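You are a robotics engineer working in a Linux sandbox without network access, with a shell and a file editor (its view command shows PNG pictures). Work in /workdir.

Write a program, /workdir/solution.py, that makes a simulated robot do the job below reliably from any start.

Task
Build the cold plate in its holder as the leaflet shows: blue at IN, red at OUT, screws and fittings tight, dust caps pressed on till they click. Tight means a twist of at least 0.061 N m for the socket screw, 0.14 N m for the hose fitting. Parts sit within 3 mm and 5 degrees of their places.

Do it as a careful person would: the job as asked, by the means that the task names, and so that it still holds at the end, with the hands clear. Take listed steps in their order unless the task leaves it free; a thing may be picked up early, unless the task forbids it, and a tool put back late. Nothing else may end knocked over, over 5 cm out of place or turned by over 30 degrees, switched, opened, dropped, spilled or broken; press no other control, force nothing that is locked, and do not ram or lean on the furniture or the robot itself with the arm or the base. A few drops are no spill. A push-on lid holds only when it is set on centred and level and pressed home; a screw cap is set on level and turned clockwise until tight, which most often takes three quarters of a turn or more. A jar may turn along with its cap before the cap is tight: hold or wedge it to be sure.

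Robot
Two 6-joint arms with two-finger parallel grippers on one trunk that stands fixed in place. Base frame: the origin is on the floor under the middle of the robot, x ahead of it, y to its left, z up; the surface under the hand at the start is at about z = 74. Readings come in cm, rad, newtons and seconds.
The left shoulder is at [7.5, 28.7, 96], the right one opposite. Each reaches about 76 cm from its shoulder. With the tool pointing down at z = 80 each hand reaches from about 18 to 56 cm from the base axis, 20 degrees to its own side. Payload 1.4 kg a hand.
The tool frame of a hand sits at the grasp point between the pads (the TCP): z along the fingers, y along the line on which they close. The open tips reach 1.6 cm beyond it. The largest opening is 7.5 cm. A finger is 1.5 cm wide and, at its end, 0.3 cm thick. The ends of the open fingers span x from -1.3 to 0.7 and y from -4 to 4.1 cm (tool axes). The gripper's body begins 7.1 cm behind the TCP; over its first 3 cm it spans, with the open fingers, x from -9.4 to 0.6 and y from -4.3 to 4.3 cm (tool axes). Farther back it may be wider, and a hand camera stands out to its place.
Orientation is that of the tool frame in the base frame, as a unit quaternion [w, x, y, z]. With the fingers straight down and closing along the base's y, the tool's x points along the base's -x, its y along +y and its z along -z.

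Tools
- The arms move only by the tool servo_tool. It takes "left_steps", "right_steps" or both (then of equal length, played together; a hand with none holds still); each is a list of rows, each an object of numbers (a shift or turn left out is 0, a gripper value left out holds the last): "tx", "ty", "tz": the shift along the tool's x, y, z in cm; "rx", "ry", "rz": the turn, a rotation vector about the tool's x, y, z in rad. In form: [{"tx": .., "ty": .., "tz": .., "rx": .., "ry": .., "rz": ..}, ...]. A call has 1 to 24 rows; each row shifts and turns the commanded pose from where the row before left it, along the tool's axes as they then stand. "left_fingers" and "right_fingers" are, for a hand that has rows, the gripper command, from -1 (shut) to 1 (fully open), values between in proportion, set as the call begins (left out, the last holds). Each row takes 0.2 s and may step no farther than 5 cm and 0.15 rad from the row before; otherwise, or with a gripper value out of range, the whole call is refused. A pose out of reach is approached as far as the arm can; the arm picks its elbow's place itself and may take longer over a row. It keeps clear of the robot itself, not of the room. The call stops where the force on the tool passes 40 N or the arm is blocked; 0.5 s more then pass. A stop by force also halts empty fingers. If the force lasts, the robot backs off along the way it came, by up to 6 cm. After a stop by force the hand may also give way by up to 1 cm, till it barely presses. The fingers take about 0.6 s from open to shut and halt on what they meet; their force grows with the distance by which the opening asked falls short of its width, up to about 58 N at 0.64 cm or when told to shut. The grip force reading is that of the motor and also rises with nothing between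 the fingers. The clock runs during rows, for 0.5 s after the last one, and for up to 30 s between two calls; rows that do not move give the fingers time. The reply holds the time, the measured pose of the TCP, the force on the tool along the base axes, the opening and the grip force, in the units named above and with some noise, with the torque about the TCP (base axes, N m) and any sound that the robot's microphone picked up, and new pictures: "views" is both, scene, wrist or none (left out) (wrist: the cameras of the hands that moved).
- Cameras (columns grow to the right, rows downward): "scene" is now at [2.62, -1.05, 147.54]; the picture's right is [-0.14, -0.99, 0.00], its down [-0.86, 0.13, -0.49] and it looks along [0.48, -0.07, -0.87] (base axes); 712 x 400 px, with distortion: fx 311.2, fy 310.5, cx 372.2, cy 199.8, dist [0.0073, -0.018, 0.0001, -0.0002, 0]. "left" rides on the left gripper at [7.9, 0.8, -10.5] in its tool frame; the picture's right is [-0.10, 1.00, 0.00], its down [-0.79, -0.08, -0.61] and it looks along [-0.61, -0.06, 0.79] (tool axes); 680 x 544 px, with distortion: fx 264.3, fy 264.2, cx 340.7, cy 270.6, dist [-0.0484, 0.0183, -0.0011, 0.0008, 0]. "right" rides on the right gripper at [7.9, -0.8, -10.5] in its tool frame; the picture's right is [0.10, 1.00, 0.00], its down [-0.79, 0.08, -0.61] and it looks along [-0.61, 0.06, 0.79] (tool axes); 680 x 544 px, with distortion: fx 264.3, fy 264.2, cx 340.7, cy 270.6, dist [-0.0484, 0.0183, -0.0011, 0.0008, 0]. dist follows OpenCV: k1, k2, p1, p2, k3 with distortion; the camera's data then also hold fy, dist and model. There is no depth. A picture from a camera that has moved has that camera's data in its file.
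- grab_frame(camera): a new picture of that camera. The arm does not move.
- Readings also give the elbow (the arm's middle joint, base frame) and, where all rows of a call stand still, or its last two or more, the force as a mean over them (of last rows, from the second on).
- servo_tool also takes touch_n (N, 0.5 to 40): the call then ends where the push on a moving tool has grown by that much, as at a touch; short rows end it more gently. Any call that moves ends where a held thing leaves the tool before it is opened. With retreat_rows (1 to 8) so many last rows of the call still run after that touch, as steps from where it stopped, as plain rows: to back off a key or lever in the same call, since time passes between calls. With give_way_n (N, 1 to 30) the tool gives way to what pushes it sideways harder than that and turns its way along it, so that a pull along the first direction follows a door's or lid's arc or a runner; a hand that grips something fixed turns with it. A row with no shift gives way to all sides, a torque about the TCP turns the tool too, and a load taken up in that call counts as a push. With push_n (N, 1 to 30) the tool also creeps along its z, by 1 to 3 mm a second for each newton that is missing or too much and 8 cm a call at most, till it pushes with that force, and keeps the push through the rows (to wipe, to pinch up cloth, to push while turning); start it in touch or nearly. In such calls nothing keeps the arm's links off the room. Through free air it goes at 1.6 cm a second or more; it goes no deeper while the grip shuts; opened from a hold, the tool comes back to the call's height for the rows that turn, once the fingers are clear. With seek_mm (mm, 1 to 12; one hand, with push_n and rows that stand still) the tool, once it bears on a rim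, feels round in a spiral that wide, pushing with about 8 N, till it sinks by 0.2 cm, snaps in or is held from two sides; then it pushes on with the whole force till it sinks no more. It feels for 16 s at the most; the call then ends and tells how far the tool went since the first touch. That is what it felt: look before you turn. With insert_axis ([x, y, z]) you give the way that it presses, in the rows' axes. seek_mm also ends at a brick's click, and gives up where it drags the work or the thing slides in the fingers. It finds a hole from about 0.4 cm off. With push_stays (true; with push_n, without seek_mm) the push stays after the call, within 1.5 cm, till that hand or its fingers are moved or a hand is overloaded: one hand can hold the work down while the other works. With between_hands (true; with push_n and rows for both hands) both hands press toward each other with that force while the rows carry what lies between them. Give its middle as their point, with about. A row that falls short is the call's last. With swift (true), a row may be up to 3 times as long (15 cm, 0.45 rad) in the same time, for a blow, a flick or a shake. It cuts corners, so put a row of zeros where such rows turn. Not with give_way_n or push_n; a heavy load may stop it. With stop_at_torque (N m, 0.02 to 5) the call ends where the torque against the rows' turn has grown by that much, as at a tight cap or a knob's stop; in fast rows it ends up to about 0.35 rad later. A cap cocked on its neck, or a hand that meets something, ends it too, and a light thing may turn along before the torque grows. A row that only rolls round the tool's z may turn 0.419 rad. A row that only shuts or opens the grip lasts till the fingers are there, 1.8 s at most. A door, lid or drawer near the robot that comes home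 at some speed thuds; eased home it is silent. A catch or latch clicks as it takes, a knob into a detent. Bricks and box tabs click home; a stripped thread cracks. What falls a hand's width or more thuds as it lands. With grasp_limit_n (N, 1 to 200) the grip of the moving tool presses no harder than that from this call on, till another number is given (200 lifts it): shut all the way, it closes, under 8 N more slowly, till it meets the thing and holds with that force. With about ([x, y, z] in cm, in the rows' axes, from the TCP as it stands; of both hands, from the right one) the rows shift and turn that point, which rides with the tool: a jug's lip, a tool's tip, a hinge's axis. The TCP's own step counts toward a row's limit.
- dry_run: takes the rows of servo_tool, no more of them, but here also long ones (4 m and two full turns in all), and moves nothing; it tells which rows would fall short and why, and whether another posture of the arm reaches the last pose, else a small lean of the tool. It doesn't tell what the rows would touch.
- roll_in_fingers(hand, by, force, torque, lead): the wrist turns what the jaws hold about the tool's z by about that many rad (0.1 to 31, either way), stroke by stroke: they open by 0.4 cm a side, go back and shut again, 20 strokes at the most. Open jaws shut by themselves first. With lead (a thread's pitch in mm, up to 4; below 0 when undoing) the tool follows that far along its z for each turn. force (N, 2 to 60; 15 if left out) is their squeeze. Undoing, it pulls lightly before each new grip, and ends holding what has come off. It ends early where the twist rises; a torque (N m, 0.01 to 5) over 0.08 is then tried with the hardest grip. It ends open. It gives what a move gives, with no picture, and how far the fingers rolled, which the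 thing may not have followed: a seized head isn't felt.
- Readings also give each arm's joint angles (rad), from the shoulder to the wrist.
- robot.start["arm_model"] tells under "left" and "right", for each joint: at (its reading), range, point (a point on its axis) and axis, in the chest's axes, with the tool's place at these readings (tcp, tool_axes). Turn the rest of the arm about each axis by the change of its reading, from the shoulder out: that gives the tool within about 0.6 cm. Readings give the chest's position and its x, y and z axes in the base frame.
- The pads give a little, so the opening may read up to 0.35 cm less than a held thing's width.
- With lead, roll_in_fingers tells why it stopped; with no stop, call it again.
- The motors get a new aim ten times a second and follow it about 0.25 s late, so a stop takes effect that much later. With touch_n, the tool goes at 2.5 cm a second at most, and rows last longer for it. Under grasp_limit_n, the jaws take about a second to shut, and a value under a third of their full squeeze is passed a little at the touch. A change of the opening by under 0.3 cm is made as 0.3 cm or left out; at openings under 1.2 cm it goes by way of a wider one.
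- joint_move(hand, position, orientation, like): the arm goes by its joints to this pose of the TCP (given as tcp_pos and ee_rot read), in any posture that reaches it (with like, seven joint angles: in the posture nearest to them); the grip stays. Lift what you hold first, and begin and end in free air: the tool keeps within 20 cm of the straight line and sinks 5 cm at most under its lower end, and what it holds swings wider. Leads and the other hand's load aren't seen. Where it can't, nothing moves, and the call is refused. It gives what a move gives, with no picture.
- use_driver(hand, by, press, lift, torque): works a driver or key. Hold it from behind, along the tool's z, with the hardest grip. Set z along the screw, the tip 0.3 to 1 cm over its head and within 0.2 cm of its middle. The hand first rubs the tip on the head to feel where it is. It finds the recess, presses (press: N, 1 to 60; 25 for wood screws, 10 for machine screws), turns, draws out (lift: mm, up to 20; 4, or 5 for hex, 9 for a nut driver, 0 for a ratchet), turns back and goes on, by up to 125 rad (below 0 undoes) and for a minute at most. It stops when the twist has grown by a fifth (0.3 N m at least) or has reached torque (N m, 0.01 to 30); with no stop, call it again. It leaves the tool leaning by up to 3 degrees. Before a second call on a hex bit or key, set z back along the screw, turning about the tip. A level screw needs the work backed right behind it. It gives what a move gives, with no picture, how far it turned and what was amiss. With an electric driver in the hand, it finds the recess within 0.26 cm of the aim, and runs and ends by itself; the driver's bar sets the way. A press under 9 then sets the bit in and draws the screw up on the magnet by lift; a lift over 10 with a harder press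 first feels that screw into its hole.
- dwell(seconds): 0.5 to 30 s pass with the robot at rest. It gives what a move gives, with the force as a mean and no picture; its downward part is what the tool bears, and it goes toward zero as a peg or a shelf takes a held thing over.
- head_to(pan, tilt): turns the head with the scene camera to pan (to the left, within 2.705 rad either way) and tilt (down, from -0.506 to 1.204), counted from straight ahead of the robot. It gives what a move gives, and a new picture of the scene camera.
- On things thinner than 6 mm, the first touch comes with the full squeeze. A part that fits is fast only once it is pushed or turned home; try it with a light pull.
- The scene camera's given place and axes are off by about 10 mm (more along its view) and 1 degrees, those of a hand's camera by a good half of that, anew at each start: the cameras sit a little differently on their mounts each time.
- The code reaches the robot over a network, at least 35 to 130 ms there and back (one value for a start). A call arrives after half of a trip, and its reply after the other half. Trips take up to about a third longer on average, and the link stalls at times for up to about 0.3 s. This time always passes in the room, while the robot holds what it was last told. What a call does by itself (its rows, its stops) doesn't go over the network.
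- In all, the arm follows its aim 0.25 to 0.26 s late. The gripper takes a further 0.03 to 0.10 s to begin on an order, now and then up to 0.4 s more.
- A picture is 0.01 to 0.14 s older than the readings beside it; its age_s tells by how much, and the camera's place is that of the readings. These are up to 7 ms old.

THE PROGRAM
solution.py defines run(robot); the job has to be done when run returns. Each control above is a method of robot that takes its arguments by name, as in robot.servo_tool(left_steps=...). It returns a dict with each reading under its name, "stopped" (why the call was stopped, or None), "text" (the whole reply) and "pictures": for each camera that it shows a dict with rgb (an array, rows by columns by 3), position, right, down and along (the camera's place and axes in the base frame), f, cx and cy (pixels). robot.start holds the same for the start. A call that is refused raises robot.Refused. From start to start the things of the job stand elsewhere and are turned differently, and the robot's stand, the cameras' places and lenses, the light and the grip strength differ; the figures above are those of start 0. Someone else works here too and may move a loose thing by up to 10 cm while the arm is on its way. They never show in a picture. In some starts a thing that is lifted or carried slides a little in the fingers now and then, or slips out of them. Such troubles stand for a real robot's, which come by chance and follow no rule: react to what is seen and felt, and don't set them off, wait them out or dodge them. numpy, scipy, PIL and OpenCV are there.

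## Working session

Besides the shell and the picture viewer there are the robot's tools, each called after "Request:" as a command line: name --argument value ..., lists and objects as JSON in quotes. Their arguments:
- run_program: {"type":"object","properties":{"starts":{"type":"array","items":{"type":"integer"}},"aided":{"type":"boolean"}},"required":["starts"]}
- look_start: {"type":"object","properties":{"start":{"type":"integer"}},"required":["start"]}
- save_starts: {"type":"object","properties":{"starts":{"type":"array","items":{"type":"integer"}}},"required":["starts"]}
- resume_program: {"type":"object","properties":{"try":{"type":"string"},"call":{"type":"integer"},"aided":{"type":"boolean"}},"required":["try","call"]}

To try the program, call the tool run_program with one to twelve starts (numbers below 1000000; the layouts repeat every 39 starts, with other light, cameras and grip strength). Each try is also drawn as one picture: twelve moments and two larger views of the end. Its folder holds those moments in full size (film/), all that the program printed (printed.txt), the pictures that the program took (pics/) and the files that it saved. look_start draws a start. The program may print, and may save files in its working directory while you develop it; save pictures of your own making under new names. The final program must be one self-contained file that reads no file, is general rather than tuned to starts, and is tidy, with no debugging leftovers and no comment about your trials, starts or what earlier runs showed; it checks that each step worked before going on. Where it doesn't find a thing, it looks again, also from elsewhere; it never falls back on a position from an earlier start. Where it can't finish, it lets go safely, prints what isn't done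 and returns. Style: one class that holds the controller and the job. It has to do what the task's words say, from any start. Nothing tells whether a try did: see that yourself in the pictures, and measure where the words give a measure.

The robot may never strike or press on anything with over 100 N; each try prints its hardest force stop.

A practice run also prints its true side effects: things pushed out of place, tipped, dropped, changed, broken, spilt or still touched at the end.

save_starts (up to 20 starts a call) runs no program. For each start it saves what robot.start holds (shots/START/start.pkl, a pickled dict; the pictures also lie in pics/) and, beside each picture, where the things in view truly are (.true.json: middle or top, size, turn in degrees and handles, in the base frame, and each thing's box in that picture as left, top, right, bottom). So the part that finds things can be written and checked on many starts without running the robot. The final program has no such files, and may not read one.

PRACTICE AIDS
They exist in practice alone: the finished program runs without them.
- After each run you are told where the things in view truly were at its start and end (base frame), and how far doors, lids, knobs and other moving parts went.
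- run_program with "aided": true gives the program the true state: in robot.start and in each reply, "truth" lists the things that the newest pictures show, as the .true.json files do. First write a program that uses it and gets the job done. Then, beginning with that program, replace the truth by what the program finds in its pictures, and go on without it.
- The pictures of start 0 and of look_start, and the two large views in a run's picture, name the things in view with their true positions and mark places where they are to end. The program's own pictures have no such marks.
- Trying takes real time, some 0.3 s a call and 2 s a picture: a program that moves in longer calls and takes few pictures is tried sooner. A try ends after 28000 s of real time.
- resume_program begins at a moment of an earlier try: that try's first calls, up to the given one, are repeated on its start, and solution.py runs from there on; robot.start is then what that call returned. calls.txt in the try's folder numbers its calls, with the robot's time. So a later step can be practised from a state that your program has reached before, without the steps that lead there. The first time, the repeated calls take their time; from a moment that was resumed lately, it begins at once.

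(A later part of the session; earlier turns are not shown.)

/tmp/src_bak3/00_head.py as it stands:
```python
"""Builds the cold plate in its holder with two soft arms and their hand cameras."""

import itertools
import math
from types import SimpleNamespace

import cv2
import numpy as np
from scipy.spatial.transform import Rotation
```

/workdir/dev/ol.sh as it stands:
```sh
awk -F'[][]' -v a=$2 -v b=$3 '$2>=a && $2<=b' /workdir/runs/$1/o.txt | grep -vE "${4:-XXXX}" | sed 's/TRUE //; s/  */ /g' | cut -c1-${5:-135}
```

```bash
cd /workdir && bash dev/ol.sh 040_start106 200 252 "settle|find"; bash dev/ol.sh 040_start89 155 237 "settle"
```

```text
[209] grasp 0.82 1 -0.0 0.0 -0.0 -0.0 0.2 0.0 (52.57,6.67,75.55|y89.5 t0.4@-11) d[ 1.07 0.35 -0.77] y-90.0 t1 z[75.5, 76.8]
[220] grasp 0.94 1 -0.0 0.0 -0.0 -0.0 0.1 0.1 (53.03,6.54,76.20|y89.7 t0.6@154) d[ 0.49 0.52 -0.22] y-90.0 t2 z[76.1, 77.5]
[226] grasp 0.95 1 0.0 0.0 -0.0 -0.0 0.2 0.1 (52.70,6.75,75.74|y89.7 t0.3@-56) d[ 0.74 0.53 -0.66] y-90.0 t1 z[75.6, 77.0]
[229] lower 0.27 3 calls
[230] circle 0.1 2 z75.67 [-1.1, 0.8, 3.4]
[231] circle 0.2 2 z75.71 [3.0, -1.8, 1.2]
[232] circle 0.3 3 z75.69 [4.6, -2.0, 3.3]
[233] circle 0.15 8 z75.49 [2.7, -1.6, 7.7]
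[234] grasp 0.87 1 -0.1 0.0 -0.0 -0.0 -0.2 0.0 (52.83,6.65,75.62|y89.4 t0.5@-160) d[ 0.52 0.58 -0.41] y-90.0 t2 z[75.5, 76.9]
[234] misfit 0.15 0.33 1.4 -0.3 3.2 0.2 -0.5 -0.2 d[ 0.52 0.58 -0.41] y-90.0 t2 z[75.5, 76.9]
[241] lower 0.50 2 calls
[247] press 6 False
[252] misfit 0.07 0.10 0.7 0.0 0.7 0.7 -0.2 -0.2 d[1.16 0.25 1.01] y-91.0 t8 z[75.3, 76.9]
[252] SEATED fin True [0.64, 0.62, 0.58] d[1.14 0.17 1.75] y-91.0 t8 z[75.3, 76.9]
[252] CHECKPOINT fin
[252] plan gasket (40.75,23.12,75.72|y89.8 t0.1@-67) left way5 lean39 m6.93 f0.0 
[157] lower 0.34 3 calls
[158] circle 0.2 2 z74.82 [1.8, 0.2, -2.0]
[159] grasp 0.86 1 -0.0 0.0 0.0 -0.1 -0.0 0.0 (54.20,2.52,74.83|y89.2 t0.2@-87) d[-0.3 -0.29 4.98] y90.0 t0 z[74.8, 76.6]
[159] misfit 0.06 0.05 0.3 0.3 0.3 0.2 0.0 0.1 d[-0.3 -0.29 4.98] y90.0 t0 z[74.8, 76.6]
[166] misfit 0.03 0.05 0.0 -0.2 0.3 -0.0 -0.4 0.1 d[0. 0.23 4.94] y90.0 t0 z[74.8, 76.5]
[166] SEATED base True [0.93, 0.93, 0.31] d[-0.03 0.23 5.25] y90.0 t0 z[74.8, 76.5]
[166] CHECKPOINT base
[166] plan fin (66.39,11.31,74.14|y25.1 t1.4@-127) left way0 lean45 m4.97 f0.0 
[168] find False 0.38 (66.39,11.31,74.14|y25.1 t1.4@-127)
[168] take False w4.18
[172] inspect fin True 0.87 s0.0 (66.26,11.37,74.29|y24.7 t0.4@27) d[-0.53 -1.8 -3.14] y26.0 t0 z[74.0, 75.3]
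[172] plan fin (66.26,11.37,74.29|y24.7 t0.4@27) left way0 lean45 m5.42 f0.0 
[174] find True 0.49 (66.16,11.49,73.88|y25.7 t0.4@31)
[177] find True 0.70 (66.27,11.25,74.14|y25.7 t0.3@35)
[181] lower -0.08 1 calls
[184] take True w2.58
[187] grasp 0.91 1 1.7 0.0 -0.7 -0.1 8.9 0.0 (54.13,0.61,76.66|y-90.6 t9.1@-91) d[ 0.1 -3.19 -1.76] y-90.0 t4 z[76.4, 77.9]
[192] grasp 0.68 1 -0.0 -0.0 -0.0 0.0 0.1 -0.0 (54.11,0.25,75.71|y-90.8 t0.4@32) d[ 0.12 -2.61 -1.38] y-90.0 t6 z[75.4, 77.1]
[199] grasp 0.78 1 1.9 -0.0 2.9 -0.1 1.5 -0.0 (54.15,0.25,75.39|y-90.9 t1.6@-91) d[-0.19 -1.39 1.9 ] y-90.0 t6 z[75.4, 77.0]
[208] grasp 0.77 1 1.3 -0.0 0.5 -0.1 0.2 0.0 (54.18,0.41,75.92|y-90.8 t0.3@-97) d[-0.42 -1.18 1.59] y-90.0 t3 z[75.9, 77.4]
[213] lower 0.09 5 calls
[214] circle 0.1 2 z75.40 [4.0, -0.6, 0.6]
[215] circle 0.2 2 z75.34 [1.4, 0.5, 1.4]
[216] circle 0.3 3 z75.29 [3.5, 0.7, 2.5]
[217] circle 0.15 8 z74.99 [3.1, 0.0, 7.6]
[218] grasp 0.93 1 -1.9 0.0 -1.9 -0.1 3.8 0.0 (54.19,0.35,75.25|y-90.6 t3.7@-93) d[-0.62 -3.13 2.23] y-90.0 t6 z[75.3, 76.9]
[218] misfit 0.07 0.06 0.6 -0.2 -0.5 3.7 -0.2 0.2 d[-0.62 -3.13 2.23] y-90.0 t6 z[75.3, 76.9]
[226] lower 0.35 3 calls
[232] press 6 False
[237] misfit 0.07 0.20 -0.5 0.2 1.8 -0.5 -0.5 0.4 d[ 0.46 -4. -0.04] y-91.0 t6 z[75.3, 76.9]
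[237] SEATED fin False [0.61, 0.62, 0.35] d[ 0.46 -4. -0.04] y-91.0 t6 z[75.3, 76.9]
```

```bash
cd /workdir && wc -l src/*.py dev/*.py
```

```text
    11 src/00_head.py
   212 src/10_geometry.py
   245 src/20_vision.py
   264 src/30_parts.py
   222 src/40_motion.py
   196 src/50_sight.py
   139 src/55_survey.py
   177 src/60_handling.py
   247 src/70_job.py
    12 dev/build.py
   133 dev/dev.py
    20 dev/e1.py
    17 dev/e10.py
    21 dev/e11.py
    18 dev/e12.py
    13 dev/e13.py
    22 dev/e2.py
    26 dev/e3.py
    16 dev/e4.py
    22 dev/e5.py
    12 dev/e6.py
    22 dev/e7.py
    21 dev/e8.py
     9 dev/e9.py
    20 dev/ed.py
     3 dev/full.py
    19 dev/kfit.py
    40 dev/kfit2.py
    41 dev/kfit3.py
    21 dev/kin.py
    33 dev/lib0.py
    38 dev/lib1.py
    16 dev/mont.py
    44 dev/o2.py
    62 dev/off.py
    37 dev/pl.py
     4 dev/quick.py
    22 dev/sm.py
    13 dev/sv.py
    13 dev/sv_all.py
    13 dev/tab.py
     6 dev/tl.py
  2542 total
```

```bash
cd /workdir && cat src/00_head.py src/10_geometry.py src/20_vision.py
```

```text
"""Builds the cold plate in its holder with two soft arms and their hand cameras."""

import contextlib
import itertools
import math
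from types import SimpleNamespace

import cv2
import numpy as np
from scipy.spatial.transform import Rotation

# ----------------------------------------------------------------------------------------------
# Poses (4 x 4, cm) and the arms' kinematics
# ----------------------------------------------------------------------------------------------

HANDS = ("left", "right")
SIDE = {"left": 1.0, "right": -1.0}
OTHER = {"left": "right", "right": "left"}
EX, EY, EZ = np.eye(3)
DOWN = np.diag([-1.0, 1.0, -1.0])
UPPER_ARM, FOREARM, FOREARM_BEND = 26.4, math.hypot(24.5, 6.0), math.atan2(6.0, 24.5)
WRIST_TO_TCP = np.array([4.4, 0.0, 16.63])
JOINT_LOW = np.array([-1.6, -0.9, 0.42, -1.40, 0.18, -1.92])
JOINT_HIGH = np.array([1.6, 1.9, 2.85, 1.40, 2.96, 1.92])
CAMERA = np.array([7.9, 0.0, -10.5])
PINCH = np.array([0.0, 0.0, 1.2])
TABLE = 74.0


def unit(v):
    v = np.asarray(v, float)
    return v / np.maximum(np.linalg.norm(v, axis=-1, keepdims=True), 1e-12)


def norm(v):
    return np.linalg.norm(v, axis=-1)


def rot(vector):
    return cv2.Rodrigues(np.asarray(vector, float))[0]


def rotvec(matrix):
    return Rotation.from_matrix(matrix).as_rotvec()


def pose(position=(0.0, 0.0, 0.0), rotation=np.eye(3)):
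    T = np.eye(4)
    T[:3, :3], T[:3, 3] = rotation, position
    return T


def inverse(T):
    return pose(-T[:3, :3].T @ T[:3, 3], T[:3, :3].T)


def apply(T, points):
    return np.asarray(points, float) @ T[:3, :3].T + T[:3, 3]


def shifted(T, shift):
    return pose(T[:3, 3] + shift, T[:3, :3])


def nudged(T, step):
    """T shifted by step[:3] and turned about its own origin by step[3:], both in outer axes."""
    return pose(T[:3, 3] + step[:3], rot(step[3:]) @ T[:3, :3])


def offset(A, B):
    """The step that nudges pose A into pose B."""
    return np.r_[B[:3, 3] - A[:3, 3], rotvec(B[:3, :3] @ A[:3, :3].T)]


def turned_about(T, point, vector):
    R = rot(vector)
    return pose(point + R @ (T[:3, 3] - point), R @ T[:3, :3])


def flat(x, y, z, yaw):
    return pose((x, y, z), rot(EZ * yaw))


def yaw_of(v):
    return math.atan2(v[1], v[0])


def wrap(angle, period=2 * math.pi):
    return (angle + period / 2) % period - period / 2


def nearer_hand(point):
    return "left" if point[1] > 0 else "right"


def attitude(heading, lean):
    """Tool axes with the fingers leaning out of the vertical toward the heading, jaws level."""
    return rot(EZ * heading) @ DOWN @ rot(-EY * lean)


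def lever(arm):
    """Carries a step of a pose over to a point that lies by arm from the pose's origin."""
    M = np.eye(6)
    M[:3, 3:] = ((0, arm[2], -arm[1]), (-arm[2], 0, arm[0]), (arm[1], -arm[0], 0))
    return M


def arm_chain(hand, q):
    """Points on the six joint axes, the axes, the tool pose and the links' turns at joint angles q."""
    s = SIDE[hand]
    links = ((6, 30 * s, 96), (2, 0, 0), (0, 0, UPPER_ARM), (24.5, 0, 6), (0, 0, -7.4), (0, 0, 0))
    turns = q - np.array([0, 0, 1, 1, 1, 0]) * math.pi / 2
    p, R, points, axes, frames = np.zeros(3), np.eye(3), [], [], []
    for link, axis, turn in zip(links, (-s * EZ, EY, EY, EY, s * EX, s * EZ), turns):
        p = p + R @ link
        points.append(p)
        axes.append(R @ axis)
        frames.append(R)
        R = R @ rot(axis * turn)
    R = R @ DOWN
    return np.array(points), np.array(axes), pose(p + R @ WRIST_TO_TCP, R), frames


def forward(hand, q):
    return arm_chain(hand, q)[2]


def jacobian(hand, q):
    points, axes, T, _ = arm_chain(hand, q)
    return np.vstack([np.cross(axes, T[:3, 3] - points).T, axes.T])


def joints_for(hand, T):
    """Joint angles for one tool pose or many; out of reach, the elbow's angle falls below its range."""
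    s, R = SIDE[hand], T[..., :3, :3]
    x, y, z = np.moveaxis(T[..., :3, 3] - R @ WRIST_TO_TCP - (6, 30 * s, 96), -1, 0)
    swing = np.arctan2(y, x)
    cos, sin = np.cos(swing)[..., None], np.sin(swing)[..., None]
    ahead, aside = cos * R[..., 0, :] + sin * R[..., 1, :], cos * R[..., 1, :] - sin * R[..., 0, :]
    pitch = np.arctan2(-ahead[..., 2], -R[..., 2, 2])
    r, z = np.hypot(x, y) - 2 + 7.4 * np.sin(pitch), z + 7.4 * np.cos(pitch)
    c = (r * r + z * z - UPPER_ARM ** 2 - FOREARM ** 2) / (2 * UPPER_ARM * FOREARM)
    bend = np.arccos(np.clip(c, -1, 1)) - np.maximum(c - 1, 0)
    shoulder = np.arctan2(r, z) - np.arctan2(FOREARM * np.sin(bend), UPPER_ARM + FOREARM * np.cos(bend))
    elbow = bend + FOREARM_BEND
    return np.stack([-s * swing, shoulder, elbow, pitch + math.pi - shoulder - elbow,
                     np.arccos(np.clip(-s * aside[..., 2], -1, 1)), s * np.arctan2(-aside[..., 0], aside[..., 1])], -1)


def joint_room(q):
    """How far the joint nearest to an end of its working range is from that end (rad)."""
    return np.minimum(q - JOINT_LOW, JOINT_HIGH - q).min(-1)


# What sets the true tool apart from the one that is read: the joints' zeros, the place and tilt of
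# each link, the wrist's flex, and last the camera's seat on its mount.
ERROR_SPREAD = np.r_[[0.01] * 3, [0.04] * 3, 2.5, 2.5, 0.5, 0.012, 0.012, 0.025, ([0.08] * 3 + [0.0014] * 3) * 5,
                     [0.005] * 3, [0.7] * 3, [0.008] * 3]
ERROR_MEAN = np.r_[np.zeros(42), -0.002, -0.006, 0, np.zeros(6)]


def true_tool(hand, q, errors):
    """The true tool pose at the joint readings q, and its steps per change of each error."""
    points, axes, T, frames = arm_chain(hand, q + errors[:6])
    levers = [lever(T[:3, 3] - p) for p in points]
    J = np.array([M[:, 3:] @ axis for M, axis in zip(levers, axes)]).T
    load = 0.06 * np.cross(points - apply(T, (-4.2, 0, -9)), axes)[:, 2]
    links = [np.hstack([M[:, :3] @ R, M[:, 3:] @ R]) for M, R in zip(levers, frames)]
    slopes = np.hstack([J, *links, (J * load)[:, 3:], np.zeros((6, 6))])
    return nudged(T, slopes[:, 6:] @ errors[6:]), slopes


def camera_mount(hand, errors):
    """The pose of a hand's camera in its tool frame."""
    tilted = np.array([[0, -0.791, -0.612], [1, 0, 0], [0, -0.612, 0.791]])
    drawn = pose(CAMERA + EY * 0.8 * SIDE[hand], rot(EZ * 0.098 * SIDE[hand]) @ rot(rotvec(tilted)))
    return nudged(drawn, errors[-6:])


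ROBOT_BOXES = [(pose((0, 0, 70)), (15.2, 40, 20.5)), (pose((0, 0, 120)), (6, 8, 40)),
               (pose((6, 30, 100)), (8, 7, 10)), (pose((6, -30, 100)), (8, 7, 10))]
TIP_BALLS, FINGER_BALLS = 12, 22


def hand_balls(hand, opening):
    """Balls (x, y, z, radius) in the tool frame that outline the gripper; the fingers come first."""
    finger = ((0.57, 0.0, 1.55, 0), (0.57, 0.28, 1.55, 0), (-0.6, 0.0, 1.55, 0), (-0.6, 0.28, 1.55, 0),
              (0.32, 0.25, 0.5, 0.25), (-1.55, 0.25, 0, 0.25), (0.2, 0.4, -0.6, 0.37), (0.1, 0.5, -1.7, 0.47),
              (-0.2, 0.85, -3.2, 0.77), (-0.5, 1.2, -4.7, 1.07), (-2.85, 0.4, -1.6, 0.35), (-4.4, 0.6, -3.4, 0.45),
              (-6.6, 0.7, -5.1, 0.8), (-8.6, 0.8, -5.8, 0.9))
    balls = [(x, s * (opening / 2 + y), z, r) for x, y, z, r in finger for s in (1, -1)]
    balls += [(x, y, -8.6, 1.7) for x in (-7.9, -4.4, -0.9) for y in (-3.2, 0, 3.2)]
    balls += [(-4.4, 0, z, 3.6) for z in (-12, -16.6)]
    balls += [(x, y + 0.8 * SIDE[hand], z, 0.6) for y in (-1.7, 0, 1.7)
              for x, z in ((9.3, -10.7), (9.3, -12.8), (6.8, -11.6), (3.5, -11.5))]
    return np.array(balls)


def arm_balls(hand, q):
    """Balls in the base frame that outline the wrist's motors and the forearm."""
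    points, axes, _, _ = arm_chain(hand, q)
    outward = SIDE[hand] * axes[4]
    centres = [points[4] + 3.5 * outward, points[4] + 7.5 * outward, points[3] + 4 * outward]
    centres += [points[3] + k * (points[2] - points[3]) for k in (0, 0.25, 0.5)]
    return np.c_[centres, np.full(len(centres), 4.0)]


def box_gaps(balls, frames, halves):
    """The gap between each box (its pose and half sizes) and each ball."""
    beyond = np.abs((balls[None, :, :3] - frames[:, None, :3, 3]) @ frames[:, :3, :3]) - halves[:, None]
    return norm(np.maximum(beyond, 0)) + np.minimum(beyond.max(2), 0) - balls[:, 3]


def obstructed(eye, points, boxes):
    """Tells for each point if a box stands between it and the eye."""
    frames, halves = np.array([b[0] for b in boxes]), np.array([b[1] for b in boxes])[:, None] - 0.03
    start = (eye - frames[:, None, :3, 3]) @ frames[:, :3, :3]
    way = (points - eye) @ frames[:, :3, :3] + 1e-9
    a, b = (-halves - start) / way, (halves - start) / way
    enter, leave = np.minimum(a, b).max(2), np.maximum(a, b).min(2)
    return np.any((enter < leave) & (leave > 0) & (enter < 0.98), 0)


# ----------------------------------------------------------------------------------------------
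# Cameras, and fitting the edges of a known shape to pictures
# ----------------------------------------------------------------------------------------------

# Colour directions in which the inside of an edge differs from its outside; ANY takes any change.
ANY = (0.0, 0.0, 0.0)
DARK = (-0.58, -0.58, -0.58)
BRIGHT = (0.58, 0.58, 0.58)
YELLOW = (0.7, 0.7, -1.0)
RED = (1.0, -1.0, 0.0)
BLUE = (-1.0, 0.0, 1.0)
GREEN = (-1.0, 1.0, 0.0)
BORDER = 80
RESTING = (0.5, 0.5, 0.1, 0.015, 0.015, 0.2)


def make_view(picture, T=None):
    """A picture made ready for measuring, taken from pose T or else from where its data say."""
    if T is None:
        T = pose(picture["position"], rot(rotvec(np.array([picture[k] for k in ("right", "down", "along")]).T)))
    image = np.asarray(picture["rgb"], np.float32) / 200
    smooth = cv2.GaussianBlur(image, (0, 0), 0.8)
    slopes = [np.pad(cv2.Sobel(smooth, -1, dx, 1 - dx, scale=0.35), ((BORDER,) * 2, (BORDER,) * 2, (0, 0)))
              for dx in (1, 0)]
    hidden = np.pad(np.zeros(np.subtract(image.shape[:2], 8), np.uint8), 4, constant_values=255)
    return SimpleNamespace(T=T, image=image, slopes=slopes, hidden=hidden, f=np.array([picture["f"], picture["fy"]]),
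                           c=np.array([picture["cx"], picture["cy"]]), dist=np.array(picture["dist"], float))


def project(view, points):
    X = (np.asarray(points, float) - view.T[:3, 3]) @ view.T[:3, :3]
    depth = np.maximum(X[..., 2], 1e-3)
    x, y = X[..., 0] / depth, X[..., 1] / depth
    k1, k2, p1, p2, _ = view.dist
    r = np.minimum(x * x + y * y, 3.2)
    gain = 1 + r * (k1 + r * k2)
    u = x * gain + 2 * p1 * x * y + p2 * (r + 2 * x * x)
    v = y * gain + 2 * p2 * x * y + p1 * (r + 2 * y * y)
    return np.clip(np.stack([u, v], -1) * view.f + view.c, -9999, 9999)


def rays(view, pixels):
    K = np.array([[view.f[0], 0, view.c[0]], [0, view.f[1], view.c[1]], [0, 0, 1]])
    xy = cv2.undistortPoints(np.asarray(pixels, float).reshape(-1, 1, 2), K, view.dist)[:, 0]
    return unit(np.c_[xy, np.ones(len(xy))] @ view.T[:3, :3].T)


def sample(image, pixels, outside=0):
    pixels = np.asarray(pixels, np.float32)
    if not pixels.size:
        return np.zeros((0, *image.shape[2:]))
    grid = pixels if pixels.ndim == 3 else pixels[None]
    values = cv2.remap(image, grid[..., 0], grid[..., 1], cv2.INTER_LINEAR, borderValue=(outside,) * 3)
    return values if pixels.ndim == 3 else values[0]


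def colour_cue(image, hues):
    """How much each pixel shows a hue of that range (degrees); with no range, how sharply the grey changes there."""
    hue, saturation, value = cv2.split(cv2.cvtColor(cv2.GaussianBlur(image, (0, 0), 0.8), cv2.COLOR_RGB2HSV))
    vivid = np.clip((saturation * value / (value + 0.1) - 0.08) / 0.2, 0, 1)
    if hues:
        return vivid * ((hue - hues[0]) % 360 < hues[1] - hues[0])
    relief = cv2.morphologyEx(value, cv2.MORPH_GRADIENT, np.ones((5, 5)))
    return np.clip((relief - 0.08) / 0.25, 0, 1) * (1 - cv2.dilate(vivid, np.ones((7, 7))))


def edge(points, tangents, outward, tint):
    """Edge samples, one a row: place, direction, a vector toward the outside, colour direction."""
    return np.hstack(np.broadcast_arrays(points, tangents, outward, np.asarray(tint, float)))


def line_edge(a, b, outward, tint, spacing=0.2, trim=0.12):
    a, b = np.asarray(a, float), np.asarray(b, float)
    length = norm(b - a)
    count = max(1, round((length - 2 * trim) / spacing))
    along = trim + (np.arange(count) + 0.5) / count * (length - 2 * trim)
    return edge(a + along[:, None] * unit(b - a), unit(b - a), outward, tint)


def ring_edge(centre, radius, tint, count=16):
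    angles = (np.arange(count) + 0.5) * 2 * math.pi / count
    out = np.c_[np.cos(angles), np.sin(angles), np.zeros(count)]
    return edge(np.asarray(centre, float) + radius * out, np.cross(EZ, out), out, tint)


def sides(half):
    """The four sides of a rectangle: outward direction and both ends."""
    for n, t, a, b in ((EX, EY, *half), (-EX, EY, *half), (EY, EX, *half[::-1]), (-EY, EX, *half[::-1])):
        yield n, n * a - t * b, n * a + t * b


def patch_edge(centre, half, tint, spacing=0.2):
    return np.vstack([line_edge(a + centre, b + centre, n, tint, spacing) for n, a, b in sides(half)])


def edges_in_picture(view, T, edges):
    """Each edge sample's place, pixel, directions along and outward, and outward pixels per cm of shift."""
    R = T[:3, :3]
    points = apply(T, edges[:, :3])
    across = unit(np.cross(points - view.T[:3, 3], edges[:, 3:6] @ R.T))
    across *= np.sign(np.sum(across * (edges[:, 6:9] @ R.T), 1))[:, None]
    pixels = project(view, points)
    along = unit(project(view, points + 0.01 * edges[:, 3:6] @ R.T) - pixels)
    normal = along[:, ::-1] * (1, -1)
    gain = np.sum(normal * (project(view, points + 0.01 * across) - pixels), 1, keepdims=True) / 0.01
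    return points, pixels, along, normal * np.sign(gain), across * np.abs(gain)


def measure_edges(view, T, edges, reach):
    """Looks across each projected edge sample for the picture's edge.

    Gives the samples' pixel shifts per step of the pose, the shifts found, and the edges' contrast.
    """
    points, pixels, along, normal, slope = edges_in_picture(view, T, edges)
    seen = sample(view.hidden, pixels, 255) == 0
    if not seen.any():
        return np.zeros((0, 6)), np.zeros(0), np.zeros(0), seen
    rows = np.hstack([slope, np.cross(points - T[:3, 3], slope)])[seen]
    steps = np.arange(-2 * reach - 3, 2 * reach + 4) / 2
    strip = pixels[seen, None] + normal[seen, None] * steps[:, None]
    profile = sum(sample(view.image, strip + k * along[seen, None]) for k in (-1, 0, 1)) / 3
    change = profile[:, :-4] - profile[:, 4:]
    tint = edges[seen, None, 9:]
    contrast = np.where(np.any(tint, 2), np.sum(change * tint, 2), norm(change))
    before, here, after = contrast[:, :-2], contrast[:, 1:-1], contrast[:, 2:]
    steps = steps[3:-3]
    peaks = np.where((here >= before) & (here > after), np.maximum(here, 0), 0)
    best = (np.arange(len(rows)), np.argmax(peaks * np.exp(-(steps / reach) ** 2), 1))
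    curve = np.minimum(before[best] - 2 * here[best] + after[best], -1e-6)
    shift = steps[best[1]] + np.clip(0.25 * (before[best] - after[best]) / curve, -0.25, 0.25)
    return rows, shift, peaks[best], seen


def fit_pose(views, T, outline, spread, reaches=(6, 3, 2), basis=np.eye(6)):
    """Refines pose T of a shape against the views.

    outline(eye) gives the shape's edges as seen from a point in its own frame. The pose may change
    along the columns of basis, by about spread each.
    """
    start, belief = T, np.diag(1 / np.square(spread))
    reduce = np.linalg.pinv(basis)
    for reach in reaches:
        found = [measure_edges(v, T, outline(apply(inverse(T), v.T[:3, 3])), reach) for v in views]
        rows, shift, contrast = (np.concatenate([f[k] for f in found]) for k in range(3))
        rows, trust = rows @ basis, np.clip(contrast / 0.1 - 0.15, 0, 1)
        moved, step = reduce @ offset(start, T), np.zeros(basis.shape[1])
        for scale in np.geomspace(reach, max(0.5, reach / 6), 5):
            weight = trust / (1 + ((shift - rows @ step) / scale) ** 2) ** 2 / max(3 * scale, 2) ** 2
            info = rows.T @ (rows * weight[:, None])
            step = np.linalg.solve(info + belief, rows.T @ (weight * shift) - belief @ moved)
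        T = nudged(T, basis @ step)
    match = trust * np.exp(-0.5 * ((shift - rows @ step) / 0.8) ** 2)
    return SimpleNamespace(T=T, info=info, count=len(match), score=float(match.sum() / max(len(match), 25)))


def sweep(view, guesses, outline, radius):
    """Slides the outline of each guessed pose over the picture, by up to radius cm.

    Gives pairs of a guess and the pose it slid to, the best match first.
    """
    eye, matches = view.T[:3, 3], []
    for T in guesses:
        depth = (T[:3, 3] - eye) @ view.T[:3, 2]
        edges = outline(apply(inverse(T), eye))
        edges = edges[::len(edges) // 120 + 1]
        _, pixels, _, normal, _ = edges_in_picture(view, T, edges)
        seen = sample(view.hidden, pixels, 255) == 0
        if depth < 3 or seen.sum() < 6:
            continue
        reach = min(int(radius * view.f[0] / depth) + 1, BORDER)
        total = np.zeros((2 * reach + 1, 2 * reach + 1), np.float32)
        for (u, v), n, tint in zip(np.rint(pixels[seen]).astype(int) + BORDER, normal[seen].tolist(), edges[seen, 9:]):
            window = np.s_[v - reach:v + reach + 1, u - reach:u + reach + 1]
            change = view.slopes[0][window] * -n[0] - view.slopes[1][window] * n[1]
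            contrast = np.maximum(change @ tint.astype(np.float32), 0) if tint.any() else norm(change)
            total += contrast / (contrast + 0.15)
        _, best, _, (u, v) = cv2.minMaxLoc(total)
        shift = view.T[:3, :2] @ ((u - reach, v - reach) / view.f) * depth
        matches.append((best / (seen.sum() + 8), T, shifted(T, shift)))
    return [match[1:] for match in sorted(matches, key=lambda match: -match[0])]


def scan(views, T, outline, shifts):
    """How well a shape's edges show in the views, from 0 to 1, for each shift of the pose T."""
    total, count = 0, 20
    for view in views:
        edges = outline(apply(inverse(T), view.T[:3, 3]))
        edges = edges[::len(edges) // 120 + 1]
        points, _, _, normal, _ = edges_in_picture(view, T, edges)
        pixels = project(view, points + shifts[:, None])
        change = -sum(sample(slope, pixels + BORDER) * n[:, None] for slope, n in zip(view.slopes, normal.T))
        contrast = np.where(edges[:, 9:].any(1), np.maximum(np.sum(change * edges[:, 9:], 2), 0), norm(change))
        seen = sample(view.hidden, pixels, 255) == 0
        total, count = total + np.sum(seen * contrast / (contrast + 0.15), 1), count + seen.sum(1)
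    return total / count


def on_level(eye, point, height):
    """Where the line from the eye through the point is at that height."""
    return eye + (point - eye) * ((height - eye[2]) / (point[..., 2:] - eye[2]))


def best_fit(views, guesses, shape, radius, spread, basis=np.eye(6), outline_at=None):
    """The best fit of a shape to the views, from guesses that may be so many cm off along the level.

    outline_at(T) gives the shape's outline less what is hidden at that pose.
    """
    fits = [SimpleNamespace(T=guesses[0], score=0.0, count=0, sign=0.0)]
    for view in views:
        for guess, T in sweep(view, guesses, shape.outline, radius)[:6]:
            centre, level = (apply(S, EZ * shape.height / 2) for S in (T, guess))
            if unit(centre - view.T[:3, 3])[2] < -0.5:
                T = shifted(T, on_level(view.T[:3, 3], centre, level[2]) - centre)
            outline = outline_at(T) if outline_at else shape.outline
            fit = fit_pose(views, T, outline, spread, (6, 3, 2, 2), basis)
            if len(views) > 1:
                singles = [fit_pose([v], fit.T, outline, (0.07,) * 3, (3, 2), np.eye(6)[:, :3]) for v in views]
                fit.score = sum(one.score * one.count for one in singles) / max(sum(one.count for one in singles), 1)
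            fit.sign = np.mean([shape.telltale(v, fit.T) for v in views]) if shape.telltale else 0.0
            fits.append(fit)
    return max(fits, key=lambda fit: fit.score + 0.2 * fit.sign)


def turned_outline(profile, eye, spacing=0.1):
    """Visible edges of a body of revolution about z; a profile row is z0, r0, z1, r1, colour direction."""
    bearing, distance = yaw_of(eye), max(math.hypot(eye[0], eye[1]), 1e-6)
    edges = []
    for k, (z0, r0, z1, r1, tint) in enumerate(profile):
        grazing = (r0 + (r1 - r0) * (eye[2] - z0) / (z1 - z0)) / distance
        for sign in (1, -1) if abs(grazing) < 0.95 else ():
            out = rot(EZ * (bearing + sign * math.acos(grazing)))[:, 0]
            edges.append(line_edge(r0 * out + z0 * EZ, r1 * out + z1 * EZ, out, tint, spacing, 0.04))
        for z, r, end in ((z0, r0, -1), (z1, r1, 1)):
            if 0 <= k + end < len(profile) and profile[k + end][2 - end] > r - 0.1:
                continue
            rim = ring_edge(z * EZ, r, tint, 24)
            wall_shows = rim[:, 6:8] @ eye[:2] / distance > grazing
            edges.append(rim[wall_shows != (end * (eye[2] - z) > 0)])
    edges = np.vstack(edges)
    path = edges[:, None, :3] + unit(eye - edges[:, None, :3]) * np.arange(0.1, 3, 0.1)[:, None]
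    heights = np.ravel([(row[0] + 0.01, row[2] - 0.01) for row in profile])
    radii = np.interp(path[..., 2], heights, np.ravel([(row[1], row[3]) for row in profile]), 0, 0)
    return edges[np.all(norm(path[..., :2]) > radii - 0.02, 1)]
```

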